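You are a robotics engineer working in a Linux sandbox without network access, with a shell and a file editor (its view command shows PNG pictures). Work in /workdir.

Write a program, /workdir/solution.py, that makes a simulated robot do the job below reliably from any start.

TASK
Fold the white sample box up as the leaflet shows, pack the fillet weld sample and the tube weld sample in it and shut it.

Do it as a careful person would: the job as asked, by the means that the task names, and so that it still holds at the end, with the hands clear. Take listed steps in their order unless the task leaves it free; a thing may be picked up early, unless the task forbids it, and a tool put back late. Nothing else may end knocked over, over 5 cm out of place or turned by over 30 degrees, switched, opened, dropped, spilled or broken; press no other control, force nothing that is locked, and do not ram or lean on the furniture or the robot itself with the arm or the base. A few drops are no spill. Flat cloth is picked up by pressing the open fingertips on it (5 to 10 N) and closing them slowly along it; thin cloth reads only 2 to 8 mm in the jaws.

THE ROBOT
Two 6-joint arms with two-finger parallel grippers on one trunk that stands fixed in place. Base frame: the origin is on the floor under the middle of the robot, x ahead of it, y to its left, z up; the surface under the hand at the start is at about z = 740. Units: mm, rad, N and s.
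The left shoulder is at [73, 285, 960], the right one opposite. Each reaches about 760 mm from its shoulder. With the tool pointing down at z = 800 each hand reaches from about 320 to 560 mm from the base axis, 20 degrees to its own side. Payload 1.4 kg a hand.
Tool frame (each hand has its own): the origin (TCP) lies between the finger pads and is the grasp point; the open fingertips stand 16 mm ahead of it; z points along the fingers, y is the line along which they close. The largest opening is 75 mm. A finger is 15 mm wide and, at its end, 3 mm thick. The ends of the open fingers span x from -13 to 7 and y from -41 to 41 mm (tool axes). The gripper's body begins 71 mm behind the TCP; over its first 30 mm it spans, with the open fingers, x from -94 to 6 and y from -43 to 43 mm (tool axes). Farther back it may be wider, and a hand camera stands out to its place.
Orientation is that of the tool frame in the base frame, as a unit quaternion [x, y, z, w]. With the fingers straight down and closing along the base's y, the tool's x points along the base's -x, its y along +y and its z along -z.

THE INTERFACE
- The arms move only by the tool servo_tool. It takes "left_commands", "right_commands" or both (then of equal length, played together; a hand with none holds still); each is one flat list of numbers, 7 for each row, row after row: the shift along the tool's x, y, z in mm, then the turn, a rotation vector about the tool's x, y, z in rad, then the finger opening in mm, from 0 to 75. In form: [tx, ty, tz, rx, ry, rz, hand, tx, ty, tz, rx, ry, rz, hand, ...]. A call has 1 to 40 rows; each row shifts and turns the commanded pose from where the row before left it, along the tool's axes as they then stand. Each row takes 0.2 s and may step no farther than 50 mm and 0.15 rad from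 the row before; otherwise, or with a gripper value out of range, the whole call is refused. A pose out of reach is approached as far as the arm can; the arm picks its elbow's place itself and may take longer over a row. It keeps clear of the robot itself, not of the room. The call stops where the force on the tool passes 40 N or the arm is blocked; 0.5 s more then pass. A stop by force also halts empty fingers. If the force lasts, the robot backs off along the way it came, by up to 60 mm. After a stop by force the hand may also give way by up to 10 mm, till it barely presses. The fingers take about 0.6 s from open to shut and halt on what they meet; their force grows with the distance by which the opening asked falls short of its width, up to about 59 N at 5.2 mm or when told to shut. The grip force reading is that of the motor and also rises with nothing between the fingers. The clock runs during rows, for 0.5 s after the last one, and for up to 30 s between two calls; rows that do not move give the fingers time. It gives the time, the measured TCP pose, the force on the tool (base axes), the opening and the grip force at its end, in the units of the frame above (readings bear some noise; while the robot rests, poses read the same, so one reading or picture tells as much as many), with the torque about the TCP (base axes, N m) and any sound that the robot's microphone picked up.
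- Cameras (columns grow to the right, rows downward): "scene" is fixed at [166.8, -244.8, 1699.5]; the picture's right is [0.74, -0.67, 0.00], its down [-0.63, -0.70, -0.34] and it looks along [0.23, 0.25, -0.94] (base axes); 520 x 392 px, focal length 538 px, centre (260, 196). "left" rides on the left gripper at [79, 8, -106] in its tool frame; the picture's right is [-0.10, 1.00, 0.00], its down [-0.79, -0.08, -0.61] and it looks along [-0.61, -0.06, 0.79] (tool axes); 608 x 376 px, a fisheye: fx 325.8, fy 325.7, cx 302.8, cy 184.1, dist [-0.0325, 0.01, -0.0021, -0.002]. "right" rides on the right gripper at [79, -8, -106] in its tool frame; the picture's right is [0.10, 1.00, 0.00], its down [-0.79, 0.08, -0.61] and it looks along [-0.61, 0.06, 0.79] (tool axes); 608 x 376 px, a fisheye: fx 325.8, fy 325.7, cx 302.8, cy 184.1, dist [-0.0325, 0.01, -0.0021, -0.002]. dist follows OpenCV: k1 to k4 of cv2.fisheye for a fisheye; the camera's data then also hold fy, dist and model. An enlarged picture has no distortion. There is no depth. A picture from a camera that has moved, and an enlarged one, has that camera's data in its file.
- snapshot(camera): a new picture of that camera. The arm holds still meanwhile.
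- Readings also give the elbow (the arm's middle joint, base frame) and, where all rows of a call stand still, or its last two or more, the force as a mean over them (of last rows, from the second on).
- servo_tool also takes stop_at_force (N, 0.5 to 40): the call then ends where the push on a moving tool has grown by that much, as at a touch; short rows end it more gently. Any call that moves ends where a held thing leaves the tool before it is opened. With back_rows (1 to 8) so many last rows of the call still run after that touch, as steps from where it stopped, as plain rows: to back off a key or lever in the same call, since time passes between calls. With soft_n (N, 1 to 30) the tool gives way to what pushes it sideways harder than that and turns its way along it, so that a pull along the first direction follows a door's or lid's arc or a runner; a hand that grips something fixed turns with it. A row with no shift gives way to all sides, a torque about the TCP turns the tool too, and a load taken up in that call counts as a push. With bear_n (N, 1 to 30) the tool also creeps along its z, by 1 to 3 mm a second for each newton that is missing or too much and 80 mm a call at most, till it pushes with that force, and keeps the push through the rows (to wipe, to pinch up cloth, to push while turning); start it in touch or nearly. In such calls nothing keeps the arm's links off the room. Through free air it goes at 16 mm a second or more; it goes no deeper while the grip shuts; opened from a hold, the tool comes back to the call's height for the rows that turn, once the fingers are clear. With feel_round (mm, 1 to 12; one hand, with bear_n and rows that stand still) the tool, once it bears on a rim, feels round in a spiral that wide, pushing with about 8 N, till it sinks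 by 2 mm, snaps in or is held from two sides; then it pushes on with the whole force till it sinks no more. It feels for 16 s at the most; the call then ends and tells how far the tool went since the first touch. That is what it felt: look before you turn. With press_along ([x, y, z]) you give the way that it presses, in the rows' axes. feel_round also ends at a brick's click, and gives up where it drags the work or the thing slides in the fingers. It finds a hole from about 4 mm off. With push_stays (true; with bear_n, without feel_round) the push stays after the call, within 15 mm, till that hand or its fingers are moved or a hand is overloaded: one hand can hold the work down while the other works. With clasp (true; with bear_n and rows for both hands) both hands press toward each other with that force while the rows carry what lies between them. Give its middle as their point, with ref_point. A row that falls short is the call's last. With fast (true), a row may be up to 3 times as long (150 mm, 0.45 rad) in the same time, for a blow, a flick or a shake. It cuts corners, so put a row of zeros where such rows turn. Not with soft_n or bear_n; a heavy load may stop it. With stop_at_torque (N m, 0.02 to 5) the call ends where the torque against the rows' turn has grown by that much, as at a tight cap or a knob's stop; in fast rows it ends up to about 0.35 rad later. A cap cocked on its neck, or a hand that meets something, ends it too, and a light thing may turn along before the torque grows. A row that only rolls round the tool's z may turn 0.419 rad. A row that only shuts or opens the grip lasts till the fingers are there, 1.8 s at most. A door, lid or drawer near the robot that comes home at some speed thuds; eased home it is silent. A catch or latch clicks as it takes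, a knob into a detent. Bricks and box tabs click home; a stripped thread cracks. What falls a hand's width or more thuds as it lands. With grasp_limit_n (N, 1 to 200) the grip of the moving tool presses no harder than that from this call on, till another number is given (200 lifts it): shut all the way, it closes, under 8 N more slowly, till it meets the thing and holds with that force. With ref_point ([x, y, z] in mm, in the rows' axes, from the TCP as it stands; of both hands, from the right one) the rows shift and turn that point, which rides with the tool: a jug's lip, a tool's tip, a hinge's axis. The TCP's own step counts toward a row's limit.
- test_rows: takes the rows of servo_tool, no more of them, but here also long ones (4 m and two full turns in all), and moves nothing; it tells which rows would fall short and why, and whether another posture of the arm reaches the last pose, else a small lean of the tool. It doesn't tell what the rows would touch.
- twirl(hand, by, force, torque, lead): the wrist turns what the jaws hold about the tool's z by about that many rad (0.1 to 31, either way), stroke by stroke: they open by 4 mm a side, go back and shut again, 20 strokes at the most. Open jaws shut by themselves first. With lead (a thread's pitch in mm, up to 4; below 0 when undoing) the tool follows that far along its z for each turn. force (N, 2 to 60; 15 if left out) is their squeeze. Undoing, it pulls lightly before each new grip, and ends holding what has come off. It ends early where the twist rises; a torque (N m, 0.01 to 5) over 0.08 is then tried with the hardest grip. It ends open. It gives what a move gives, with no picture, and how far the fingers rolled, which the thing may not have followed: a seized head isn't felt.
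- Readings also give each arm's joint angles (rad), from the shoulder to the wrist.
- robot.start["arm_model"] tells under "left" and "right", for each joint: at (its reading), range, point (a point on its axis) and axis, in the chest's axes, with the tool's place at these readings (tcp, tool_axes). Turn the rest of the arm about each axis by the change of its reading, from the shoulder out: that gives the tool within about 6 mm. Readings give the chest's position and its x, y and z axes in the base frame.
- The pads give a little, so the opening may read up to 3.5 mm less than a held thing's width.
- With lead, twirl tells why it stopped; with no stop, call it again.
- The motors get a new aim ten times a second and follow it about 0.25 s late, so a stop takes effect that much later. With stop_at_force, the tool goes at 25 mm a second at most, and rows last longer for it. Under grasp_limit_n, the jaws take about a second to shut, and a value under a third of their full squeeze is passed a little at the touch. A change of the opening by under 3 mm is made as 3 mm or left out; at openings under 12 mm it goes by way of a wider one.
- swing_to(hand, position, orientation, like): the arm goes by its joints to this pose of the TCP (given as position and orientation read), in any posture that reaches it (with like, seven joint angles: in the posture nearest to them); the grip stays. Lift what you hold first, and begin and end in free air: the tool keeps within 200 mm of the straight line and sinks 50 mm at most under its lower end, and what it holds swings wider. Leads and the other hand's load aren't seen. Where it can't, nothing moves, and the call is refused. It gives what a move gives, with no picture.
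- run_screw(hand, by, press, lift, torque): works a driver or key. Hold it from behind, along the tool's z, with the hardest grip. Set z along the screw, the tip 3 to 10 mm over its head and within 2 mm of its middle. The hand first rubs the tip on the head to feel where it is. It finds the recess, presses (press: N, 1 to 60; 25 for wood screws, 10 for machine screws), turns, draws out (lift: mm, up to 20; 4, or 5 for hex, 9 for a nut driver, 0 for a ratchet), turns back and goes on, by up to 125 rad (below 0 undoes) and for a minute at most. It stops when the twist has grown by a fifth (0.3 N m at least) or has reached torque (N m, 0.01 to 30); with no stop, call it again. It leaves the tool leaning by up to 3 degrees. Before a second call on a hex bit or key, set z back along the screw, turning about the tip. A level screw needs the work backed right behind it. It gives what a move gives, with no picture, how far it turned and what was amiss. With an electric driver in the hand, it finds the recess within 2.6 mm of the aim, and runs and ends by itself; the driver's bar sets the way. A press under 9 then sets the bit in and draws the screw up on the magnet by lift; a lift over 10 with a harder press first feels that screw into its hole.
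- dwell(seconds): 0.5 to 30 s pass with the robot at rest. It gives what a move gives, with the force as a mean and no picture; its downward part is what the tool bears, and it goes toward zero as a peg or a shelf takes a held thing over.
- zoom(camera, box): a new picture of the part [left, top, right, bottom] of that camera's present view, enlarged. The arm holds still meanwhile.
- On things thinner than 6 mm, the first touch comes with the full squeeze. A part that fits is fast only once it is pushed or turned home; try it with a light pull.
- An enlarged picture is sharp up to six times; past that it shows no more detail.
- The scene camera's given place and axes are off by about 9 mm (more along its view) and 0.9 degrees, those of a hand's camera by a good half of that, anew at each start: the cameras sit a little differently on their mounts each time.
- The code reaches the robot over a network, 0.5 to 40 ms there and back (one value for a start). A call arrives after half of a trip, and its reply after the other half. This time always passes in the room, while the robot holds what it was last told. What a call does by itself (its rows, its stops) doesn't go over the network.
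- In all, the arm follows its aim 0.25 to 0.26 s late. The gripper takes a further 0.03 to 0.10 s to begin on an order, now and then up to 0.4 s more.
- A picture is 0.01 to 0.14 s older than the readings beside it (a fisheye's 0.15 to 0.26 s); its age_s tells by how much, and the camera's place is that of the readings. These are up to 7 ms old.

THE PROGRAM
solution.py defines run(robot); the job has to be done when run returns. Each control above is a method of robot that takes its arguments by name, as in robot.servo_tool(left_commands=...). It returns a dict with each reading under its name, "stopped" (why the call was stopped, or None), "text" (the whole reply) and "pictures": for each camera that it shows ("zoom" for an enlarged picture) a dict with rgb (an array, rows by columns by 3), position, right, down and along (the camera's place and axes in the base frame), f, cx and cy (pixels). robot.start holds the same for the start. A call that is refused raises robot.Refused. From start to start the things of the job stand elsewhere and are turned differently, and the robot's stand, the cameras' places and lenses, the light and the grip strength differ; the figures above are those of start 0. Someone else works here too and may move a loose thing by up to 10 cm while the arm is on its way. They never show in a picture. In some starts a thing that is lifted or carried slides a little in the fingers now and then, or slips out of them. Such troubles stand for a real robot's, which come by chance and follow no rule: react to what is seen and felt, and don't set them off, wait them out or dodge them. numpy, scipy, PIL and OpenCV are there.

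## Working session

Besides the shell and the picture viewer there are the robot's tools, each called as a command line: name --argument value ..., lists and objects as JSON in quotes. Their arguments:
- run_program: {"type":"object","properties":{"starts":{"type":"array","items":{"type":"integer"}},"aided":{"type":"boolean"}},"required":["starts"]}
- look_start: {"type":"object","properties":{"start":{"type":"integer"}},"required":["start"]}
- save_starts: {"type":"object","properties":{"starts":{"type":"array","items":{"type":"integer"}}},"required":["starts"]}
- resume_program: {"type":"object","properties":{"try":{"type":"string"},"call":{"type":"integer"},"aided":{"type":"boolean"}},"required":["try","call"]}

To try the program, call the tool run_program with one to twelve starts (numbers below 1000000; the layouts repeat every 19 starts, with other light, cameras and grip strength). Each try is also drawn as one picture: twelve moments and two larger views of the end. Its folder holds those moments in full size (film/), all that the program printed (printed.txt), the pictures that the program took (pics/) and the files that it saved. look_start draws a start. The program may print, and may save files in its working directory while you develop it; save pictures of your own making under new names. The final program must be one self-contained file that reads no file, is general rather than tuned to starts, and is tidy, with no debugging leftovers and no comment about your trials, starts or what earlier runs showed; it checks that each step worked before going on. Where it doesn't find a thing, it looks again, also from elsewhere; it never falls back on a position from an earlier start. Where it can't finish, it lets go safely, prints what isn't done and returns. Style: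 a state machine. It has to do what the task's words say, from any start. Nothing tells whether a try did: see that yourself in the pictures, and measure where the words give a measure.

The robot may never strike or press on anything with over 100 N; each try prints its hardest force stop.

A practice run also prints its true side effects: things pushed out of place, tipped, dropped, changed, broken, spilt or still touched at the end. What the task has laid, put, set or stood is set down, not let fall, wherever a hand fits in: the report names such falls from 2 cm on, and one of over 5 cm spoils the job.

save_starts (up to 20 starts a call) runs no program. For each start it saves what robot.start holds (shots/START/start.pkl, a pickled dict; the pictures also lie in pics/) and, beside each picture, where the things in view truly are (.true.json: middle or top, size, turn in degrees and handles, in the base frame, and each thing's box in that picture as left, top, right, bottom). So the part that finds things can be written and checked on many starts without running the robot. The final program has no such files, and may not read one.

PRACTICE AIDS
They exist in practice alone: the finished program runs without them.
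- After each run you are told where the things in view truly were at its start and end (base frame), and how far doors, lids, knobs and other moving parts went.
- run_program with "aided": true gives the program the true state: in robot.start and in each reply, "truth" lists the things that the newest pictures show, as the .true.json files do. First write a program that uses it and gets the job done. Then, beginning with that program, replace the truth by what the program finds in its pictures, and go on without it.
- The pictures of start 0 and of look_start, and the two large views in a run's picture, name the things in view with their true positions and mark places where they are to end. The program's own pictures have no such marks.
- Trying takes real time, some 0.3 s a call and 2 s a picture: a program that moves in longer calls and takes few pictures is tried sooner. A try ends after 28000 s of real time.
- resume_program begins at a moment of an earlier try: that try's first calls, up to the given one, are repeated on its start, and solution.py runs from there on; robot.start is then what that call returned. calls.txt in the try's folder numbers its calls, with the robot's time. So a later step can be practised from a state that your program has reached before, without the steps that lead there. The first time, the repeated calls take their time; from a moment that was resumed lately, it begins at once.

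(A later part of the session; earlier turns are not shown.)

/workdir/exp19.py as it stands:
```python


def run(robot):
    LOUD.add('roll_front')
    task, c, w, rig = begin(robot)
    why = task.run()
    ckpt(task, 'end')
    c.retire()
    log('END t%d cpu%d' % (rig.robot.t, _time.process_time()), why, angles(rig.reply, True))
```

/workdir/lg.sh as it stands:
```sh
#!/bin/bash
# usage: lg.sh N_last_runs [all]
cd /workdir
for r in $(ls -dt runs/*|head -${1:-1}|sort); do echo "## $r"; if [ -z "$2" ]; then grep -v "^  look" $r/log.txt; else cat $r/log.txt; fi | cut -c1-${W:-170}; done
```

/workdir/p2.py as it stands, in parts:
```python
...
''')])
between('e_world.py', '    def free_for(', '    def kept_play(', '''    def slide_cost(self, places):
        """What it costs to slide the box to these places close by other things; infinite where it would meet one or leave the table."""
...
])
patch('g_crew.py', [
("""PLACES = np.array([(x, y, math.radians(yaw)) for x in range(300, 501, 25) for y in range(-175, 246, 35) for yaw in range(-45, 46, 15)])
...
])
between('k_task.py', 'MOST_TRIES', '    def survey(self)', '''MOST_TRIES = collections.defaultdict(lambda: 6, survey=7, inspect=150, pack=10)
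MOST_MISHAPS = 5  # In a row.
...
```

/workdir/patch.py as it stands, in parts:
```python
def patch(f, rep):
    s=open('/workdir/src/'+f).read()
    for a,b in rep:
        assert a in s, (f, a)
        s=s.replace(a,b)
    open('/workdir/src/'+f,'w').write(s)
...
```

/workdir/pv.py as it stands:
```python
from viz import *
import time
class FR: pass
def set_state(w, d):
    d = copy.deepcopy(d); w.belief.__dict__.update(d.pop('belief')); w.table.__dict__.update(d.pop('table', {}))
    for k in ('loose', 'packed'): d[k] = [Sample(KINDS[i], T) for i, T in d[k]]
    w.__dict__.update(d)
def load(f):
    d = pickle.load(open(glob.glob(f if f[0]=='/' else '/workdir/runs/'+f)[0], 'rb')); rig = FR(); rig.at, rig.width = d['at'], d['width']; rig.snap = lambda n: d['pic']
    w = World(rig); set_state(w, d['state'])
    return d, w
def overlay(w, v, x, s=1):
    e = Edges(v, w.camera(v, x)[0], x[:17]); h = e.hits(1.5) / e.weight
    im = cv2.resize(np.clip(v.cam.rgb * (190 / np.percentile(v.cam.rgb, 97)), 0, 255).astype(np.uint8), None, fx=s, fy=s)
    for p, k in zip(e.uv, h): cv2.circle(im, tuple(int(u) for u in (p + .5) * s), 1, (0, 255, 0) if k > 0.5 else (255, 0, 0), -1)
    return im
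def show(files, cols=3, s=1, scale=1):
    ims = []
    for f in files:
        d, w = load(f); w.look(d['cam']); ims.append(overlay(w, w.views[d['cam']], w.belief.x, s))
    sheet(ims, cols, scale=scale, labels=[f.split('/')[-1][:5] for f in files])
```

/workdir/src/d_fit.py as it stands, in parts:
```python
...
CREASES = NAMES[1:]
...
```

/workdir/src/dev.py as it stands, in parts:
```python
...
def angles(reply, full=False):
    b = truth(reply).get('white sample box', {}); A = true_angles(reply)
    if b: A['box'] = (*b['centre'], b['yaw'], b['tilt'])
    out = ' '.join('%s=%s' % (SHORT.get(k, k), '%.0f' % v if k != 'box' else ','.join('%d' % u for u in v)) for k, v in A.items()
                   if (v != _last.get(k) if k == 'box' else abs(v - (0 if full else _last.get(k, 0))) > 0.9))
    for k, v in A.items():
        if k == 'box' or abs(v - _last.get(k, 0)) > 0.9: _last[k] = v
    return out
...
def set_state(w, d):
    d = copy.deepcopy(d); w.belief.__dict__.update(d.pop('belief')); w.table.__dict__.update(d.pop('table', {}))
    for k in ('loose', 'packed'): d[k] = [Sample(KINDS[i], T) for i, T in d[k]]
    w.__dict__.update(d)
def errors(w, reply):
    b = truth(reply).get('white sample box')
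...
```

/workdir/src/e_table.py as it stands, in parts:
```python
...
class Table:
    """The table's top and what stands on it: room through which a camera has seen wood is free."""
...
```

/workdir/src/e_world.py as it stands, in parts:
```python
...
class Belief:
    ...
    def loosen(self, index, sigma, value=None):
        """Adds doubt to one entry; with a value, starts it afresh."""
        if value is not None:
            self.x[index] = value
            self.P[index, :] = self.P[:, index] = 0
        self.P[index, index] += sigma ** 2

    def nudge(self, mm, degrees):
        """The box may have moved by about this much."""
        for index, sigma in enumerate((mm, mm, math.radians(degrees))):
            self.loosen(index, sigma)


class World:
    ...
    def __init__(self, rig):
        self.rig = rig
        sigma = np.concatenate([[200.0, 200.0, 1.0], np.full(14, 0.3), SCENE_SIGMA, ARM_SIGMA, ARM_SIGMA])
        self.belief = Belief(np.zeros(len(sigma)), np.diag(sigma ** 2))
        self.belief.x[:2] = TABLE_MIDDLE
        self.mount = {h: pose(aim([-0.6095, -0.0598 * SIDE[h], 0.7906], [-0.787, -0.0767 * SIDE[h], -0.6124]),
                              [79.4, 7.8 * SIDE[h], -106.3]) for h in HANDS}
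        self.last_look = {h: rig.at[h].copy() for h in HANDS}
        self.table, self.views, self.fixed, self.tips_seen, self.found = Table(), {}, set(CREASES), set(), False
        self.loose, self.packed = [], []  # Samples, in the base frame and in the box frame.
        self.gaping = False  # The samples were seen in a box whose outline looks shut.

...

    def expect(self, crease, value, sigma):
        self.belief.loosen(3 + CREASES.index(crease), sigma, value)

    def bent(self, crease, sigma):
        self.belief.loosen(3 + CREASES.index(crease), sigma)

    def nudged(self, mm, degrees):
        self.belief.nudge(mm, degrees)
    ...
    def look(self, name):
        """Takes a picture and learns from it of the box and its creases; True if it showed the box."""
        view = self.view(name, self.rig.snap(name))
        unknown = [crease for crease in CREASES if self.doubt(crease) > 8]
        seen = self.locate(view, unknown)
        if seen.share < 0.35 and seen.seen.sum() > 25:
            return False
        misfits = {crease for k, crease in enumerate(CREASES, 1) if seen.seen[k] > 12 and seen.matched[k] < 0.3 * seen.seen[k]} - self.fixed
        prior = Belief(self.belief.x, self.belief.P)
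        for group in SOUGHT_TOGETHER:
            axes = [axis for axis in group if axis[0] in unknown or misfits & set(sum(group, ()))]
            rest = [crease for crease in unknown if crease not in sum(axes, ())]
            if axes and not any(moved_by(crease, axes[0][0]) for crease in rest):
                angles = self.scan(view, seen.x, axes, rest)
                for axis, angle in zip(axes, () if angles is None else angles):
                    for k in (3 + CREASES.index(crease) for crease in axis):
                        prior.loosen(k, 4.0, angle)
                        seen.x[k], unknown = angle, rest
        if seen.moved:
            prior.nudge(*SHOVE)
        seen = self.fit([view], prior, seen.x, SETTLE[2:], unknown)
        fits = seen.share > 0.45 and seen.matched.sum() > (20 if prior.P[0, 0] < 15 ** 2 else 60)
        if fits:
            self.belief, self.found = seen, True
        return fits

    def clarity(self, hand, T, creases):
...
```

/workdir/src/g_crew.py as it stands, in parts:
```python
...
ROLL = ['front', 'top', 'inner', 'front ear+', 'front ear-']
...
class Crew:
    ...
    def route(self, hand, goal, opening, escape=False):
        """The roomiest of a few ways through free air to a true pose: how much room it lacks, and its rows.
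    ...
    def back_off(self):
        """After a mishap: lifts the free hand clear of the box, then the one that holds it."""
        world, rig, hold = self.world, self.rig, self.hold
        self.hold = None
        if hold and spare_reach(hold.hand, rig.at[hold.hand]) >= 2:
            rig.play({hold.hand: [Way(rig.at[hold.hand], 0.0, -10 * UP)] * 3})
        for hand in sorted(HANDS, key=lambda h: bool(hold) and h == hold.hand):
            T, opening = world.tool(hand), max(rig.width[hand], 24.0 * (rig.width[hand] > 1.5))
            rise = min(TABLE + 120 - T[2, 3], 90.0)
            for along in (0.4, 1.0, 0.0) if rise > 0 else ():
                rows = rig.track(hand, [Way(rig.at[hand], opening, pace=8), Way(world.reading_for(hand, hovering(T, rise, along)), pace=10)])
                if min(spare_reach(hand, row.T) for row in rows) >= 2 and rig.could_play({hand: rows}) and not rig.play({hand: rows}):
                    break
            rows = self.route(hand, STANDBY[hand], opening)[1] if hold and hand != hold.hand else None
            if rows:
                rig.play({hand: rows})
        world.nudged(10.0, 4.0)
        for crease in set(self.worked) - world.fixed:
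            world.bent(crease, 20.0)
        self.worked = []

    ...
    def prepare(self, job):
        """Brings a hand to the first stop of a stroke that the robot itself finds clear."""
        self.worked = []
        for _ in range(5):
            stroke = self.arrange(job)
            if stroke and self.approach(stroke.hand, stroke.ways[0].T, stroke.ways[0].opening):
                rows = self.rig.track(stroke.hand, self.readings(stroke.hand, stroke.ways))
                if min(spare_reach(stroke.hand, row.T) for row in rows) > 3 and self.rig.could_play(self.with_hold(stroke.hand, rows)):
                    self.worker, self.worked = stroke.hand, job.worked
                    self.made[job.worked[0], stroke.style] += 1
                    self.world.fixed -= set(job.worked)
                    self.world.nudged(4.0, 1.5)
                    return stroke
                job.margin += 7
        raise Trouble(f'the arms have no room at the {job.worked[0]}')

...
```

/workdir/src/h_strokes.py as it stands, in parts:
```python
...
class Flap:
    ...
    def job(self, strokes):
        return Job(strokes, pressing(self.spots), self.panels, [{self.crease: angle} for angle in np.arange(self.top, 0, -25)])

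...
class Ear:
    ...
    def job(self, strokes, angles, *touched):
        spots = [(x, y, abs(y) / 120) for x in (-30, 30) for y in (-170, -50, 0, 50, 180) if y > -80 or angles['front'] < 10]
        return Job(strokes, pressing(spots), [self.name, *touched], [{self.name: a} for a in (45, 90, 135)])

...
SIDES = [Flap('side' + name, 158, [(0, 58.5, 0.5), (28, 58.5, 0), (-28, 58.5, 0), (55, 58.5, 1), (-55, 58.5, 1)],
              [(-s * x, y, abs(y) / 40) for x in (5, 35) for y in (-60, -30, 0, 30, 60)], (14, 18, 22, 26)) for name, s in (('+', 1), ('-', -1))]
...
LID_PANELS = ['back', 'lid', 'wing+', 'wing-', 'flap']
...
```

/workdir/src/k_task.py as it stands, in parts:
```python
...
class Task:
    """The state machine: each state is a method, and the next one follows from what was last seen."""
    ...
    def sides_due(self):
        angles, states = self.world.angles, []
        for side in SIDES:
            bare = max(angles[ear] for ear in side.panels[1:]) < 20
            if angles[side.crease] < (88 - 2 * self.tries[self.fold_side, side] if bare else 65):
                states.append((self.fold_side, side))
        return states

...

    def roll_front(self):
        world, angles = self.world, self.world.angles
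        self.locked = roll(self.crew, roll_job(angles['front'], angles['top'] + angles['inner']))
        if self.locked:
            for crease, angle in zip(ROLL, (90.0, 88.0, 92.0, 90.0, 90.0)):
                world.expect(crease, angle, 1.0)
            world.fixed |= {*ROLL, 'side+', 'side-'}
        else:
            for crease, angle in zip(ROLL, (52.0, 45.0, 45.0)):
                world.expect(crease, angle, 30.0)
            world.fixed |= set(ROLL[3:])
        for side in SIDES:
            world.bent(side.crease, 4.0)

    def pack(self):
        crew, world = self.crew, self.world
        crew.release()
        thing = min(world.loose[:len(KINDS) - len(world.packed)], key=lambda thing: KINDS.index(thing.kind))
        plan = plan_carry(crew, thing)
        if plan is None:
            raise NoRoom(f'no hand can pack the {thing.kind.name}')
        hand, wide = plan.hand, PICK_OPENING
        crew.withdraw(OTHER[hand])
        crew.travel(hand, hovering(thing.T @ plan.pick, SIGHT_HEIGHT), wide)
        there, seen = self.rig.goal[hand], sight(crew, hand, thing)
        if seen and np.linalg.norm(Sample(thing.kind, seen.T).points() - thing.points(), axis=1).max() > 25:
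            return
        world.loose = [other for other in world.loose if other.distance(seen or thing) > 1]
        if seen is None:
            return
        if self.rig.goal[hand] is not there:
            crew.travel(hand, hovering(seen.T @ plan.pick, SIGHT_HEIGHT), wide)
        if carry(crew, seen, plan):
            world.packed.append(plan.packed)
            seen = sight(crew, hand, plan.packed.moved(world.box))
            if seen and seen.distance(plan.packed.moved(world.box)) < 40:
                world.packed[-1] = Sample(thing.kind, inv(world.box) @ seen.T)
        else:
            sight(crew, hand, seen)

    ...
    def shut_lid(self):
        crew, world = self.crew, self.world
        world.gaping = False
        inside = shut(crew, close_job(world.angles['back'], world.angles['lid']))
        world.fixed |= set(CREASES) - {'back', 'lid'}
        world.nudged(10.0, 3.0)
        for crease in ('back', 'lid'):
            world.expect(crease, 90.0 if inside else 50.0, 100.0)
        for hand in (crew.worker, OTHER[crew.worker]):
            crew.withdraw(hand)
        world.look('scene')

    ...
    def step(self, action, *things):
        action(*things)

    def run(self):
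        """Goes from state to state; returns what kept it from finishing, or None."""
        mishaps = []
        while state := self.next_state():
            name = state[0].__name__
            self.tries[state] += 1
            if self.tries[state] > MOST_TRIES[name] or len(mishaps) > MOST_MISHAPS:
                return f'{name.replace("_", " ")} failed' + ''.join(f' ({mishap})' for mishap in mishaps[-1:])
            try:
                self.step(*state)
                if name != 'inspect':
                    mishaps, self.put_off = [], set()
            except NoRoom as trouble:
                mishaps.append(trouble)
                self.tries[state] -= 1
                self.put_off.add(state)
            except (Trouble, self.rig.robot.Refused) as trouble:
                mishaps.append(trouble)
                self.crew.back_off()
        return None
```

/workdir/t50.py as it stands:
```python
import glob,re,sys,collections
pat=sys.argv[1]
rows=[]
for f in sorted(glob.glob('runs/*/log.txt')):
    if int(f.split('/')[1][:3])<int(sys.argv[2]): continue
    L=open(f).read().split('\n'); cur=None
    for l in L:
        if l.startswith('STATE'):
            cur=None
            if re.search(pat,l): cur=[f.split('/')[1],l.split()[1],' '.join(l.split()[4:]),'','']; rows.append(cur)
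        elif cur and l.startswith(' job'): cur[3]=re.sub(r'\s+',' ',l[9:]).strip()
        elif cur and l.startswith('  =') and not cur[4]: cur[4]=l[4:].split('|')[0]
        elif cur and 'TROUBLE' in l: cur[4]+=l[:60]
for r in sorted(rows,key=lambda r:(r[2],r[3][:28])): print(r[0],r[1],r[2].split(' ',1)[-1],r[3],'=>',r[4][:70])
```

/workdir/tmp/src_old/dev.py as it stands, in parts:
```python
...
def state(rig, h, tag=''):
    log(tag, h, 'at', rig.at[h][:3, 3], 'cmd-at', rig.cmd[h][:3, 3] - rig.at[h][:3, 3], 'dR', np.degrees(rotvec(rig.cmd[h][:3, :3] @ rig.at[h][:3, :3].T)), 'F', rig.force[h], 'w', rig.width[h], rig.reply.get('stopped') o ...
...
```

```bash
cd /workdir && ./lg.sh 1 all | head -70
```

```text
## runs/086_start0
STATE 704 t0 cpu0 shut_lid
  look 707 l 0.51/155 err [ 1 -3  0] be--9 T+5 I-5 L-4 w+-66 
  look 710 l 0.51/156 err [ 1 -4  0] be--9 T+5 I-5 L-4 w+-66 
 job 711 l z[ 2 -7 -7] x[-10  -2  -2] hold [  0 -78] z[ 0  5 -8] 
   . l tip [ -2.5   3.  131.9] w 0 miss [ 3  5 -4] felt [ 0  0 -1] | S+=89 S-=89 be-=99 fe+=90 F=90 T=83 I=97 B=90 L=50 w+=90 w-=90 fl=74 box=445,-103,741,16,0
   . r tip [   2.3 -116.1   96.8] w 0 miss [-2  1 -3] felt [0 0 0] | 
   . l tip [ -2.5  -7.8 106.8] w 0 miss [2 1 1] felt [0 1 0] | L=65
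   . r tip [ -1.8 -64.7  94.2] w 0 miss [ 2 -3 -5] felt [ 1  2 -1] | fl=99
   & l tip [-2.1 -7.4 97.8] w 0 miss [ 2 -2  4] felt [ 0 -1 -1] | be-=92 B=86 L=74 fl=100
   & r tip [ -4.  -62.6  84. ] w 0 miss [ 4 -5 -5] felt [0 2 0] | 
   & l tip [ -2.3 -10.7  89.7] w 0 miss [ 2 -2  3] felt [0 0 0] | be-=90 L=79 fl=103
   & r tip [ -2.9 -64.5  74.2] w 0 miss [ 3 -6 -4] felt [0 2 0] | 
   & l tip [ -2.3 -13.8  77. ] w 0 miss [ 2 -2  4] felt [0 1 0] | L=85 fl=92
   & r tip [ -1.2 -69.2  73. ] w 0 miss [ 1 -7 -4] felt [0 1 0] | 
   . r tip [   2.3 -116.3   98.3] w 0 miss [-2  1 -4] felt [ 0  0 -1] | 
   . r tip [   1.1 -121.7  122.3] w 0 miss [-1 -1 -2] felt [0 0 0] | B=87
   . l tip [ -2.3 -15.9  63.8] w 0 miss [ 2 -5 11] felt [-1  1  1] | L=92 fl=88
   . l tip [  2.8 -31.6  81.6] w 0 miss [-2 10 -6] felt [-1  3  4] | 
   . l tip [  0.4 -26.3  74.9] w 0 miss [0 5 0] felt [-1  3  2] | 
   . l tip [  0.5 -26.2  61.5] w 0 miss [0 0 1] felt [0 1 1] | 
   . l tip [  2.8 -27.4 121.9] w 0 miss [-3  1  1] felt [-1  1  0] | 
  look 732 s 0.68/129 err [-1  0  1] T+5 I-5 fl-13 
STATE 732 t1470 cpu5 check_lid
  look 735 r 0.46/160 err [0 1 1] T+5 I-5 B-4 w+-66 fl-13 
  look 738 r 0.61/153 err [0 1 1] T+5 I-5 B-3 w+-66 fl-13 
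END t1482 cpu7 None S-=89 be-=90 fe+=90 F=90 T=83 I=97 B=88 L=93 w+=90 w-=89 fl=87
```

```bash
cd /workdir && python3 -c "
from pv import *
import glob
fs=sorted(glob.glob('runs/086_start0/d7*'))
show([f[5:] for f in fs],2)
" 2>&1 | tail -3
```

```text
(no output)
```

View /workdir/tmp/a.png

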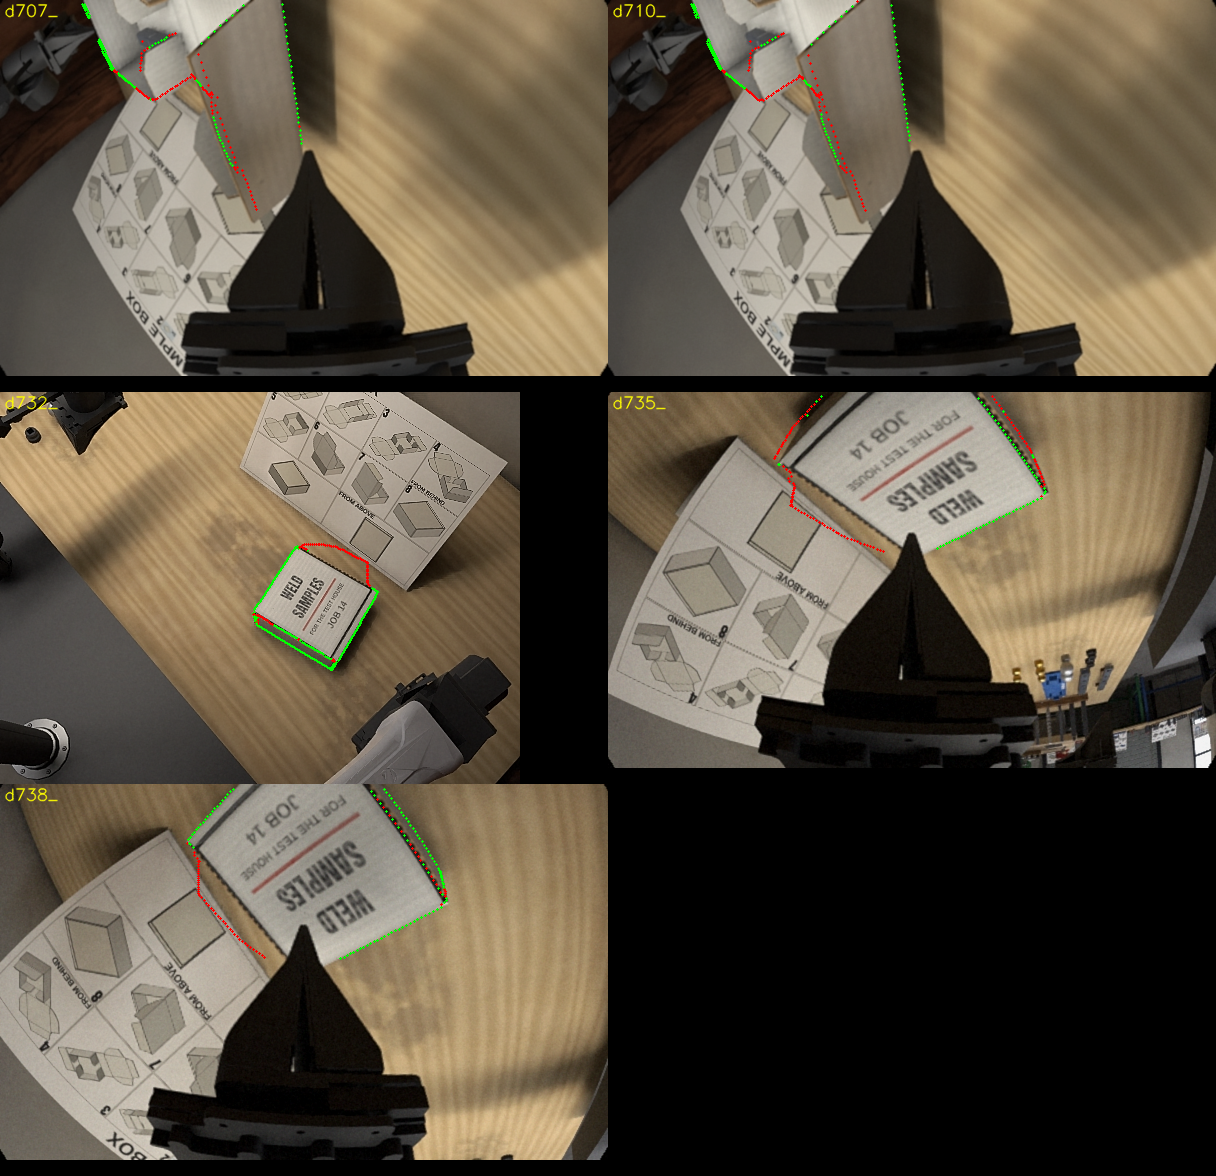

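```bash
cd /workdir && grep -n "fixed" src/*.py && cat > p3.py <<'EOF'
from patch import *
patch('e_world.py', [
("self.table, self.views, self.fixed, self.tips_seen, self.found = Table(), {}, set(CREASES), set(), False",
 "self.table, self.views, self.tips_seen, self.found = Table(), {}, set(), False\n        self.unproven = collections.Counter()  # How many more pictures have to bear a crease's angle out."),
("""    def expect(self, crease, value, sigma):
        self.belief.loosen(3 + CREASES.index(crease), sigma, value)

    def bent(self, crease, sigma):
        self.belief.loosen(3 + CREASES.index(crease), sigma)
""", """    def expect(self, crease, value, sigma):
        self.belief.loosen(3 + CREASES.index(crease), sigma, value)
        self.unproven[crease] = 3 * (sigma >= 2)

    def bent(self, crease, sigma):
        self.expect(crease, None, sigma)
"""),
("""        misfits = {crease for k, crease in enumerate(CREASES, 1) if seen.seen[k] > 12 and seen.matched[k] < 0.3 * seen.seen[k]} - self.fixed
""", """        misfits = {crease for crease, share in seen.shares() if share < 0.3 and self.unproven[crease] > 0}
"""),
("""            self.belief, self.found = seen, True
""", """            self.belief, self.found = seen, True
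            self.unproven.subtract(crease for crease, share in seen.shares() if share > 0.6)
"""),
("""    def nudge(self, mm, degrees):
        \"\"\"The box may""", """    def shares(self):
        \"\"\"The creases whose panels should have shown well, and how much of their edges did.\"\"\"
        return [(crease, self.matched[k] / self.seen[k]) for k, crease in enumerate(CREASES, 1) if self.seen[k] > 12]

    def nudge(self, mm, degrees):
        \"\"\"The box may"""),
])
patch('g_crew.py', [("        for crease in set(self.worked) - world.fixed:\n", "        for crease in self.worked:\n"),
("                    self.world.fixed -= set(job.worked)\n", "")])
patch('k_task.py', [
("""                world.expect(crease, angle, 1.0)
            world.fixed |= {*ROLL, 'side+', 'side-'}
""", """                world.expect(crease, angle, 1.5)
"""),
("""            world.fixed |= set(ROLL[3:])
        for side in SIDES:
            world.bent(side.crease, 4.0)
""", """        for side in SIDES:
            world.expect(side.crease, *(89.5, 0.5) if self.locked else (angles[side.crease], 4.0))
        self.crew.worked = []
"""),
("""        world.fixed |= set(CREASES) - {'back', 'lid'}
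""", """        for crease in LID_PANELS[2:]:
            world.expect(crease, 88.0 if inside else world.angles[crease], 1.5)
"""),
("""    def roll_front(self):
        world, angles""", """    def roll_front(self):
        world, angles"""),
("zip(ROLL, (90.0, 88.0, 92.0, 90.0, 90.0))", "zip(ROLL, (90.0, 86.0, 94.0, 90.0, 90.0))"),
("""                self.step(*state)
                if name != 'inspect':
""", """                self.step(*state)
                self.crew.worked = []
                if name != 'inspect':
"""),
("""        self.crew.worked = []

    def pack""", """
    def pack"""),
])
patch('dev.py', [("    w.__dict__.update(d)\n", "    d.pop('fixed', 0); w.__dict__.update(d)\n")])
EOF
python3 p3.py; ./mk.sh exp19.py; sed -i "s/LOUD.add('roll_front')/LOUD.add('shut_lid')/" exp19.py; ./mk.sh exp19.py
```

```text
src/e_world.py:89:        self.table, self.views, self.fixed, self.tips_seen, self.found = Table(), {}, set(CREASES), set(), False
src/e_world.py:281:        misfits = {crease for k, crease in enumerate(CREASES, 1) if seen.seen[k] > 12 and seen.matched[k] < 0.3 * seen.seen[k]} - self.fixed
src/g_crew.py:468:        for crease in set(self.worked) - world.fixed:
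src/g_crew.py:510:                    self.world.fixed -= set(job.worked)
src/k_task.py:67:        """Looks the table over with the fixed camera and with both hands, and the box from near by."""
src/k_task.py:133:            world.fixed |= {*ROLL, 'side+', 'side-'}
src/k_task.py:137:            world.fixed |= set(ROLL[3:])
src/k_task.py:176:        world.fixed |= set(CREASES) - {'back', 'lid'}
```

run_program --starts '[14,11,5,8,9,10]' --aided true

```text
start 14: the program ran to its end; ended at 959 s after 605 calls; force stops 0; side effects: none; picture: runs/087_start14/film.png
truly, at the start (base frame, mm): white sample box middle [320.0, 123.0, 741.0], turned 47.0 degrees; fillet weld sample middle [470.0, -144.0, 749.0], turned 115.0 degrees; white sample box inside top [319.0, 124.0, 743.0], turned 47.0 degrees; tube weld sample middle [522.0, -62.0, 751.0], turned 93.0 degrees; white sample box back wall middle [239.0, 198.0, 741.0], turned to -0.0 degrees (shut 90.0, open 0.0); white sample box right side middle [392.0, 201.0, 741.0], turned to -0.0 degrees (shut 90.0, open 0.0); white sample box right back ear middle [313.0, 274.0, 741.0], turned to 0.0 degrees (shut 90.0, open 0.0); white sample box left side middle [249.0, 46.0, 741.0], turned to -0.0 degrees (shut 90.0, open 0.0); white sample box left back ear middle [170.0, 119.0, 741.0], turned to 0.0 degrees (shut 90.0, open 0.0); white sample box front wall middle [402.0, 48.0, 741.0], turned to -0.0 degrees (shut 90.0, open 0.0); white sample box lid middle [162.0, 270.0, 741.0], turned to 0.0 degrees (shut 90.0, open 0.0); white sample box right front ear middle [471.0, 127.0, 741.0], turned to -0.0 degrees (shut 90.0, open 0.0); white sample box right lid wing middle [223.0, 342.0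, 741.0], turned to 0.0 degrees (shut 90.0, open 0.0); white sample box wall top middle [425.0, 26.0, 741.0], turned to -0.0 degrees (shut 90.0, open 0.0); white sample box left front ear middle [328.0, -28.0, 741.0], turned to -0.0 degrees (shut 90.0, open 0.0); white sample box left lid wing middle [95.0, 203.0, 741.0], turned to 0.0 degrees (shut 90.0, open 0.0)
truly, at the end (base frame, mm): white sample box middle [311.0, 174.0, 742.0], turned 44.0 degrees; fillet weld sample middle [470.0, -144.0, 749.0], turned 115.0 degrees; white sample box inside top [310.0, 175.0, 743.0], turned 44.0 degrees; tube weld sample middle [522.0, -62.0, 751.0], turned 93.0 degrees; white sample box right back ear middle [292.0, 261.0, 771.0], turned to 93.5 degrees (shut 90.0, open 0.0); white sample box right side middle [366.0, 227.0, 771.0], turned to 89.6 degrees (shut 90.0, open 0.0); white sample box right lid wing middle [225.0, 397.0, 742.0], turned to 0.1 degrees (shut 90.0, open 0.0); white sample box back wall middle [234.0, 253.0, 742.0], turned to 0.0 degrees (shut 90.0, open 0.0); leaflet middle [454.0, 464.0, 873.0], turned -56.0 degrees; white sample box left back ear middle [224.0, 195.0, 771.0], turned to 93.7 degrees (shut 90.0, open 0.0); white sample box lid middle [160.0, 328.0, 742.0], turned to -0.0 degrees (shut 90.0, open 0.0); white sample box right front ear middle [399.0, 152.0, 771.0], turned to 93.4 degrees (shut 90.0, open 0.0); white sample box left side middle [256.0, 120.0, 771.0], turned to 88.7 degrees (shut 90.0, open 0.0); white sample box left front ear middle [331.0, 85.0, 771.0], turned to 92.6 degrees (shut 90.0, open 0.0); white sample box left lid wing middle [90.0, 264.0, 742.0], turned to 0.0 degrees (shut 90.0, open 0.0); white sample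 box lid flap middle [89.0, 400.0, 742.0], turned to 0.0 degrees (shut 90.0, open 0.0)
truly, parts that move: white sample box back wall turns from 90 (shut) to 0 (open) degrees: -0 at the start, -0.8 to 0.5 on the way, 0 at the end; white sample box right side turns from 90 (shut) to 0 (open) degrees: -0 at the start, -0 to 153.2 on the way, 89.6 at the end; white sample box right back ear turns from 90 (shut) to 0 (open) degrees: 0 at the start, -52.5 to 172 on the way, 93.5 at the end; white sample box left side turns from 90 (shut) to 0 (open) degrees: -0 at the start, -0 to 150.1 on the way, 88.7 at the end; white sample box left back ear turns from 90 (shut) to 0 (open) degrees: 0 at the start, -41.1 to 172 on the way, 93.7 at the end; white sample box front wall turns from 90 (shut) to 0 (open) degrees: -0 at the start, -1.8 to 73.5 on the way, 26.7 at the end; white sample box lid turns from 90 (shut) to 0 (open) degrees: 0 at the start, -0.1 to 0.3 on the way, -0 at the end; white sample box right front ear turns from 90 (shut) to 0 (open) degrees: -0 at the start, -44 to 172 on the way, 93.4 at the end

start 11: the program ran to its end; ended at 1170 s after 638 calls; force stops 0; side effects: none; picture: runs/087_start11/film.png
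truly, at the start (base frame, mm): white sample box middle [522.0, 235.0, 741.0], turned 25.0 degrees; fillet weld sample middle [391.0, -262.0, 749.0], turned -161.0 degrees; white sample box inside top [521.0, 237.0, 743.0], turned 25.0 degrees; tube weld sample middle [490.0, -171.0, 751.0], turned -103.0 degrees; white sample box left lid wing middle [343.0, 394.0, 741.0], turned to 0.0 degrees (shut 90.0, open 0.0); white sample box lid flap middle [387.0, 522.0, 741.0], turned to 0.0 degrees (shut 90.0, open 0.0); white sample box lid middle [430.0, 431.0, 741.0], turned to 0.0 degrees (shut 90.0, open 0.0); large ball finial middle [446.0, 620.0, 766.0], turned -90.0 degrees; white sample box left back ear middle [381.0, 288.0, 741.0], turned to 0.0 degrees (shut 90.0, open 0.0); white sample box back wall middle [475.0, 336.0, 741.0], turned to -0.0 degrees (shut 90.0, open 0.0); white sample box right lid wing middle [514.0, 474.0, 741.0], turned to 0.0 degrees (shut 90.0, open 0.0); white sample box left front ear middle [472.0, 93.0, 741.0], turned to -0.0 degrees (shut 90.0, open 0.0); large ball finial middle [446.0, 690.0, 766.0], turned -90.0 degrees; small ball finial middle [516.0, 620.0, 760.0], turned -90.0 degrees; white sample box left side middle [426.0, 191.0, 741.0], turned to -0.0 degrees (shut 90.0, open 0.0); white sample box right back ear middle [572.0, 378.0, 741.0], turned to 0.0 degrees (shut 90.0, open 0.0)
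truly, at the end (base frame, mm): white sample box middle [404.0, -271.0, 741.0], turned 2.0 degrees; fillet weld sample middle [407.0, -312.0, 752.0], turned -2.0 degrees; white sample box inside top [404.0, -269.0, 743.0], turned 2.0 degrees; tube weld sample middle [399.0, -268.0, 754.0], turned 178.0 degrees; white sample box left lid wing middle [326.0, -185.0, 860.0], turned to 81.0 degrees (shut 90.0, open 0.0); white sample box lid flap middle [402.0, -195.0, 935.0], turned to 82.8 degrees (shut 90.0, open 0.0); white sample box wall top middle [406.0, -350.0, 800.0], turned to 84.2 degrees (shut 90.0, open 0.0); white sample box left side middle [327.0, -273.0, 771.0], turned to 88.8 degrees (shut 90.0, open 0.0); white sample box inner wall middle [406.0, -346.0, 772.0], turned to 95.1 degrees (shut 90.0, open 0.0); white sample box front wall middle [406.0, -353.0, 771.0], turned to 89.5 degrees (shut 90.0, open 0.0); white sample box lid middle [401.0, -160.0, 859.0], turned to 51.6 degrees (shut 90.0, open 0.0); white sample box left back ear middle [354.0, -195.0, 771.0], turned to 92.2 degrees (shut 90.0, open 0.0); white sample box right lid wing middle [474.0, -181.0, 860.0], turned to 87.8 degrees (shut 90.0, open 0.0); white sample box right side middle [481.0, -269.0, 771.0], turned to 89.0 degrees (shut 90.0, open 0.0); white sample box back wall middle [401.0, -169.0, 763.0], turned to 46.5 degrees (shut 90.0, open 0.0); white sample box right back ear middle [449.0, -194.0, 771.0], turned to 95.4 degrees (shut 90.0, open 0.0)
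truly, parts that move: white sample box left lid wing turns from 90 (shut) to 0 (open) degrees: 0 at the start, 0 to 172 on the way, 81 at the end; white sample box lid flap turns from 90 (shut) to 0 (open) degrees: 0 at the start, 0 to 160.8 on the way, 82.8 at the end; white sample box lid turns from 90 (shut) to 0 (open) degrees: 0 at the start, -0.7 to 91.8 on the way, 51.6 at the end; white sample box left back ear turns from 90 (shut) to 0 (open) degrees: 0 at the start, -35.7 to 172 on the way, 92.2 at the end; white sample box back wall turns from 90 (shut) to 0 (open) degrees: -0 at the start, -1.7 to 90.5 on the way, 46.5 at the end; white sample box right lid wing turns from 90 (shut) to 0 (open) degrees: 0 at the start, 0 to 172 on the way, 87.8 at the end; white sample box left front ear turns from 90 (shut) to 0 (open) degrees: -0 at the start, -44.5 to 172 on the way, 89.6 at the end; white sample box left side turns from 90 (shut) to 0 (open) degrees: -0 at the start, -0 to 150.9 on the way, 88.8 at the end

start 5: the program ran to its end; ended at 1715 s after 912 calls; force stops 1, the hardest at 49 N; side effects: none; picture: runs/087_start5/film.png
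truly, at the start (base frame, mm): white sample box middle [469.0, 127.0, 741.0], turned 9.0 degrees; fillet weld sample middle [575.0, -111.0, 749.0], turned 61.0 degrees; white sample box inside top [469.0, 129.0, 743.0], turned 9.0 degrees; tube weld sample middle [413.0, -221.0, 751.0], turned 122.0 degrees; white sample box left side middle [365.0, 110.0, 741.0], turned to -0.0 degrees (shut 90.0, open 0.0); white sample box left back ear middle [348.0, 216.0, 741.0], turned to 0.0 degrees (shut 90.0, open 0.0); white sample box left front ear middle [383.0, 4.0, 741.0], turned to -0.0 degrees (shut 90.0, open 0.0); white sample box back wall middle [451.0, 237.0, 741.0], turned to -0.0 degrees (shut 90.0, open 0.0); white sample box left lid wing middle [340.0, 329.0, 741.0], turned to 0.0 degrees (shut 90.0, open 0.0); white sample box front wall middle [487.0, 18.0, 741.0], turned to -0.0 degrees (shut 90.0, open 0.0); white sample box lid middle [434.0, 341.0, 741.0], turned to 0.0 degrees (shut 90.0, open 0.0); white sample box wall top middle [493.0, -14.0, 741.0], turned to -0.0 degrees (shut 90.0, open 0.0); white sample box inner wall middle [498.0, -45.0, 741.0], turned to -0.0 degrees (shut 90.0, open 0.0); white sample box right side middle [574.0, 145.0, 741.0], turned to -0.0 degrees (shut 90.0, open 0.0); white sample box right back ear middle [556.0, 251.0, 741.0], turned to 0.0 degrees (shut 90.0, open 0.0); white sample box right front ear middle [591.0, 38.0, 741.0], turned to -0.0 degrees (shut 90.0, open 0.0)
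truly, at the end (base frame, mm): white sample box middle [375.0, 37.0, 742.0], turned -28.0 degrees; fillet weld sample middle [575.0, -111.0, 749.0], turned 61.0 degrees; white sample box inside top [376.0, 39.0, 743.0], turned -28.0 degrees; tube weld sample middle [413.0, -221.0, 751.0], turned 122.0 degrees; white sample box left lid wing middle [396.0, 275.0, 742.0], turned to 0.1 degrees (shut 90.0, open 0.0); white sample box left back ear middle [360.0, 132.0, 778.0], turned to 93.2 degrees (shut 90.0, open 0.0); white sample box lid middle [477.0, 228.0, 741.0], turned to -0.0 degrees (shut 90.0, open 0.0); white sample box lid flap middle [525.0, 317.0, 742.0], turned to 0.0 degrees (shut 90.0, open 0.0); white sample box left side middle [299.0, 78.0, 769.0], turned to 71.2 degrees (shut 90.0, open 0.0); white sample box wall top middle [311.0, -83.0, 755.0], turned to 120.3 degrees (shut 90.0, open 0.0); white sample box back wall middle [427.0, 135.0, 741.0], turned to -0.0 degrees (shut 90.0, open 0.0); white sample box inner wall middle [325.0, -56.0, 754.0], turned to 56.4 degrees (shut 90.0, open 0.0); white sample box front wall middle [323.0, -60.0, 747.0], turned to 10.6 degrees (shut 90.0, open 0.0); white sample box right front ear middle [388.0, -52.0, 775.0], turned to 101.7 degrees (shut 90.0, open 0.0); white sample box right back ear middle [457.0, 77.0, 775.0], turned to 98.5 degrees (shut 90.0, open 0.0); white sample box right lid wing middle [562.0, 186.0, 742.0], turned to 0.2 degrees (shut 90.0, open 0.0)
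truly, parts that move: white sample box left side turns from 90 (shut) to 0 (open) degrees: -0 at the start, -0 to 151.2 on the way, 71.2 at the end; white sample box left back ear turns from 90 (shut) to 0 (open) degrees: 0 at the start, -36 to 172 on the way, 93.2 at the end; white sample box left front ear turns from 90 (shut) to 0 (open) degrees: -0 at the start, -45.5 to 172 on the way, 98.1 at the end; white sample box back wall turns from 90 (shut) to 0 (open) degrees: -0 at the start, -1.1 to 0.7 on the way, -0 at the end; white sample box left lid wing turns from 90 (shut) to 0 (open) degrees: 0 at the start, 0 to 0.1 on the way, 0.1 at the end; white sample box front wall turns from 90 (shut) to 0 (open) degrees: -0 at the start, -1 to 91.8 on the way, 10.6 at the end; white sample box lid turns from 90 (shut) to 0 (open) degrees: 0 at the start, -0.3 to 0.1 on the way, -0 at the end; white sample box wall top turns from 90 (shut) to 0 (open) degrees: -0 at the start, -0.2 to 149.7 on the way, 120.3 at the end

start 8: the program ran to its end; ended at 1114 s after 607 calls; force stops 0; side effects: none; picture: runs/087_start8/film.png
truly, at the start (base frame, mm): white sample box middle [446.0, 154.0, 741.0], turned -10.0 degrees; fillet weld sample middle [326.0, -121.0, 749.0], turned 7.0 degrees; white sample box inside top [446.0, 156.0, 743.0], turned -10.0 degrees; tube weld sample middle [582.0, -92.0, 751.0], turned -48.0 degrees; white sample box left side middle [341.0, 172.0, 741.0], turned to -0.0 degrees (shut 90.0, open 0.0); white sample box left back ear middle [360.0, 278.0, 741.0], turned to 0.0 degrees (shut 90.0, open 0.0); white sample box back wall middle [465.0, 263.0, 741.0], turned to -0.0 degrees (shut 90.0, open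 0.0); white sample box inner wall middle [415.0, -18.0, 741.0], turned to -0.0 degrees (shut 90.0, open 0.0); white sample box wall top middle [421.0, 13.0, 741.0], turned to -0.0 degrees (shut 90.0, open 0.0); white sample box left front ear middle [323.0, 66.0, 741.0], turned to -0.0 degrees (shut 90.0, open 0.0); white sample box left lid wing middle [390.0, 387.0, 741.0], turned to 0.0 degrees (shut 90.0, open 0.0); white sample box front wall middle [427.0, 45.0, 741.0], turned to -0.0 degrees (shut 90.0, open 0.0); white sample box lid middle [483.0, 367.0, 741.0], turned to 0.0 degrees (shut 90.0, open 0.0); white sample box right side middle [550.0, 136.0, 741.0], turned to -0.0 degrees (shut 90.0, open 0.0); white sample box right back ear middle [568.0, 242.0, 741.0], turned to 0.0 degrees (shut 90.0, open 0.0); white sample box right lid wing middle [576.0, 354.0, 741.0], turned to 0.0 degrees (shut 90.0, open 0.0)
truly, at the end (base frame, mm): white sample box middle [393.0, -102.0, 741.0], turned 0.0 degrees; white sample box wall top middle [393.0, -181.0, 800.0], turned to 89.7 degrees (shut 90.0, open 0.0); white sample box front wall middle [393.0, -184.0, 771.0], turned to 89.5 degrees (shut 90.0, open 0.0); white sample box inner wall middle [393.0, -177.0, 771.0], turned to 89.6 degrees (shut 90.0, open 0.0); white sample box lid flap middle [393.0, -172.0, 772.0], turned to 86.7 degrees (shut 90.0, open 0.0); white sample box left side middle [317.0, -103.0, 771.0], turned to 91.3 degrees (shut 90.0, open 0.0); white sample box left lid wing middle [320.0, -99.0, 776.0], turned to 90.0 degrees (shut 90.0, open 0.0); white sample box lid middle [392.0, -95.0, 798.0], turned to 93.1 degrees (shut 90.0, open 0.0); white sample box right side middle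 [469.0, -102.0, 771.0], turned to 89.7 degrees (shut 90.0, open 0.0); white sample box left back ear middle [345.0, -25.0, 770.0], turned to 90.2 degrees (shut 90.0, open 0.0); white sample box back wall middle [392.0, -20.0, 771.0], turned to 87.9 degrees (shut 90.0, open 0.0); large ball finial middle [446.0, 620.0, 766.0], turned -90.0 degrees; small ball finial middle [516.0, 620.0, 760.0], turned -90.0 degrees
truly, parts that move: white sample box left side turns from 90 (shut) to 0 (open) degrees: -0 at the start, -0 to 153.4 on the way, 91.3 at the end; white sample box left back ear turns from 90 (shut) to 0 (open) degrees: 0 at the start, -44.5 to 172 on the way, 90.2 at the end; white sample box back wall turns from 90 (shut) to 0 (open) degrees: -0 at the start, -0.7 to 90.5 on the way, 87.9 at the end; white sample box inner wall turns from 90 (shut) to 0 (open) degrees: -0 at the start, -0 to 110.8 on the way, 89.6 at the end; white sample box wall top turns from 90 (shut) to 0 (open) degrees: -0 at the start, -0.3 to 98.2 on the way, 89.7 at the end; white sample box left front ear turns from 90 (shut) to 0 (open) degrees: -0 at the start, -53.4 to 172 on the way, 89.6 at the end; white sample box left lid wing turns from 90 (shut) to 0 (open) degrees: 0 at the start, 0 to 172 on the way, 90 at the end; white sample box front wall turns from 90 (shut) to 0 (open) degrees: -0 at the start, -0.2 to 90.7 on the way, 89.5 at the end

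start 9: the program ran to its end; ended at 183 s after 102 calls; force stops 0; side effects: none; picture: runs/087_start9/film.png
truly, at the start (base frame, mm): white sample box middle [389.0, 110.0, 741.0], turned -13.0 degrees; fillet weld sample middle [457.0, -309.0, 749.0], turned 82.0 degrees; white sample box inside top [389.0, 112.0, 743.0], turned -13.0 degrees; tube weld sample middle [314.0, -231.0, 751.0], turned -67.0 degrees; large ball finial middle [396.0, 570.0, 766.0], turned -90.0 degrees; white sample box lid flap middle [462.0, 419.0, 741.0], turned to 0.0 degrees (shut 90.0, open 0.0); white sample box left lid wing middle [348.0, 346.0, 741.0], turned to 0.0 degrees (shut 90.0, open 0.0); small ball finial middle [466.0, 570.0, 760.0], turned -90.0 degrees; large ball finial middle [396.0, 640.0, 766.0], turned -90.0 degrees; white sample box lid middle [439.0, 321.0, 741.0], turned to 0.0 degrees (shut 90.0, open 0.0); white sample box inner wall middle [348.0, -60.0, 741.0], turned to -0.0 degrees (shut 90.0, open 0.0); small ball finial middle [466.0, 640.0, 760.0], turned -90.0 degrees; small ball finial middle [531.0, 605.0, 760.0], turned -90.0 degrees; white sample box wall top middle [356.0, -29.0, 741.0], turned to -0.0 degrees (shut 90.0, open 0.0); white sample box right lid wing middle [531.0, 302.0, 741.0], turned to 0.0 degrees (shut 90.0, open 0.0); white sample box left back ear middle [311.0, 239.0, 741.0], turned to 0.0 degrees (shut 90.0, open 0.0)
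truly, at the end (base frame, mm): white sample box middle [371.0, 133.0, 742.0], turned -26.0 degrees; fillet weld sample middle [457.0, -309.0, 749.0], turned 82.0 degrees; white sample box inside top [372.0, 135.0, 743.0], turned -26.0 degrees; tube weld sample middle [314.0, -231.0, 751.0], turned -67.0 degrees; white sample box left back ear middle [324.0, 276.0, 742.0], turned to 0.0 degrees (shut 90.0, open 0.0); white sample box left lid wing middle [384.0, 372.0, 742.0], turned to 0.0 degrees (shut 90.0, open 0.0); white sample box left side middle [277.0, 180.0, 742.0], turned to -0.0 degrees (shut 90.0, open 0.0); white sample box back wall middle [420.0, 232.0, 742.0], turned to -0.0 degrees (shut 90.0, open 0.0); white sample box lid middle [467.0, 327.0, 741.0], turned to 0.0 degrees (shut 90.0, open 0.0); white sample box right back ear middle [496.0, 190.0, 770.0], turned to -16.7 degrees (shut 90.0, open 0.0); white sample box lid flap middle [512.0, 417.0, 742.0], turned to 0.0 degrees (shut 90.0, open 0.0); large ball finial middle [396.0, 570.0, 766.0], turned -90.0 degrees; white sample box right side middle [442.0, 98.0, 771.0], turned to 85.9 degrees (shut 90.0, open 0.0); white sample box left front ear middle [229.0, 83.0, 742.0], turned to 0.0 degrees (shut 90.0, open 0.0); white sample box right lid wing middle [553.0, 288.0, 742.0], turned to 0.0 degrees (shut 90.0, open 0.0); small ball finial middle [466.0, 570.0, 760.0], turned -90.0 degrees
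truly, parts that move: white sample box lid flap turns from 90 (shut) to 0 (open) degrees: 0 at the start, 0 to 0 on the way, 0 at the end; white sample box left lid wing turns from 90 (shut) to 0 (open) degrees: 0 at the start, 0 to 0 on the way, 0 at the end; white sample box lid turns from 90 (shut) to 0 (open) degrees: 0 at the start, 0 to 0 on the way, 0 at the end; white sample box inner wall turns from 90 (shut) to 0 (open) degrees: -0 at the start, -0 to -0 on the way, -0 at the end; white sample box wall top turns from 90 (shut) to 0 (open) degrees: -0 at the start, -0 to -0 on the way, -0 at the end; white sample box right lid wing turns from 90 (shut) to 0 (open) degrees: 0 at the start, 0 to 0 on the way, 0 at the end; white sample box left back ear turns from 90 (shut) to 0 (open) degrees: 0 at the start, 0 to 0 on the way, 0 at the end; white sample box back wall turns from 90 (shut) to 0 (open) degrees: -0 at the start, -0 to -0 on the way, -0 at the end

start 10: the program ran to its end; ended at 66 s after 46 calls; force stops 0; side effects: none; picture: runs/087_start10/film.png
truly, at the start (base frame, mm): white sample box middle [456.0, 177.0, 741.0], turned 26.0 degrees; fillet weld sample middle [399.0, -90.0, 749.0], turned 151.0 degrees; white sample box inside top [455.0, 178.0, 743.0], turned 26.0 degrees; tube weld sample middle [439.0, -203.0, 751.0], turned -163.0 degrees; white sample box left side middle [361.0, 130.0, 741.0], turned to -0.0 degrees (shut 90.0, open 0.0); white sample box left back ear middle [314.0, 227.0, 741.0], turned to 0.0 degrees (shut 90.0, open 0.0); white sample box left front ear middle [408.0, 34.0, 741.0], turned to -0.0 degrees (shut 90.0, open 0.0); white sample box back wall middle [407.0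, 276.0, 741.0], turned to -0.0 degrees (shut 90.0, open 0.0); white sample box front wall middle [504.0, 77.0, 741.0], turned to -0.0 degrees (shut 90.0, open 0.0); white sample box left lid wing middle [274.0, 332.0, 741.0], turned to 0.0 degrees (shut 90.0, open 0.0); white sample box wall top middle [519.0, 48.0, 741.0], turned to -0.0 degrees (shut 90.0, open 0.0); white sample box inner wall middle [533.0, 19.0, 741.0], turned to -0.0 degrees (shut 90.0, open 0.0); white sample box lid middle [360.0, 371.0, 741.0], turned to 0.0 degrees (shut 90.0, open 0.0); white sample box right side middle [551.0, 223.0, 741.0], turned to -0.0 degrees (shut 90.0, open 0.0); white sample box right back ear middle [503.0, 320.0, 741.0], turned to 0.0 degrees (shut 90.0, open 0.0); white sample box right front ear middle [598.0, 126.0, 741.0], turned to -0.0 degrees (shut 90.0, open 0.0)
truly, at the end (base frame, mm): white sample box middle [408.0, 171.0, 742.0], turned 22.0 degrees; fillet weld sample middle [399.0, -90.0, 749.0], turned 151.0 degrees; white sample box inside top [407.0, 172.0, 743.0], turned 22.0 degrees; tube weld sample middle [439.0, -203.0, 751.0], turned -163.0 degrees; white sample box left lid wing middle [237.0, 338.0, 742.0], turned to 0.0 degrees (shut 90.0, open 0.0); white sample box lid middle [326.0, 371.0, 741.0], turned to 0.0 degrees (shut 90.0, open 0.0); white sample box back wall middle [366.0, 273.0, 741.0], turned to -0.0 degrees (shut 90.0, open 0.0); white sample box left back ear middle [270.0, 230.0, 742.0], turned to 0.0 degrees (shut 90.0, open 0.0); white sample box lid flap middle [288.0, 464.0, 741.0], turned to 0.0 degrees (shut 90.0, open 0.0); white sample box right lid wing middle [412.0, 410.0, 742.0], turned to 0.0 degrees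 (shut 90.0, open 0.0); white sample box right back ear middle [465.0, 310.0, 742.0], turned to 0.0 degrees (shut 90.0, open 0.0); white sample box left side middle [310.0, 131.0, 742.0], turned to 0.0 degrees (shut 90.0, open 0.0); white sample box right side middle [506.0, 211.0, 742.0], turned to 0.0 degrees (shut 90.0, open 0.0); white sample box left front ear middle [351.0, 31.0, 742.0], turned to 0.0 degrees (shut 90.0, open 0.0); white sample box front wall middle [450.0, 68.0, 742.0], turned to 0.0 degrees (shut 90.0, open 0.0); white sample box right front ear middle [547.0, 111.0, 742.0], turned to 0.0 degrees (shut 90.0, open 0.0)
truly, parts that move: white sample box left side turns from 90 (shut) to 0 (open) degrees: -0 at the start, -0 to -0 on the way, 0 at the end; white sample box left back ear turns from 90 (shut) to 0 (open) degrees: 0 at the start, 0 to 0 on the way, 0 at the end; white sample box left front ear turns from 90 (shut) to 0 (open) degrees: -0 at the start, -0 to -0 on the way, 0 at the end; white sample box back wall turns from 90 (shut) to 0 (open) degrees: -0 at the start, -0 to -0 on the way, -0 at the end; white sample box front wall turns from 90 (shut) to 0 (open) degrees: -0 at the start, -0 to -0 on the way, 0 at the end; white sample box left lid wing turns from 90 (shut) to 0 (open) degrees: 0 at the start, 0 to 0 on the way, 0 at the end; white sample box wall top turns from 90 (shut) to 0 (open) degrees: -0 at the start, -0 to -0 on the way, 0 at the end; white sample box inner wall turns from 90 (shut) to 0 (open) degrees: -0 at the start, -0 to -0 on the way, 0 at the end
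```

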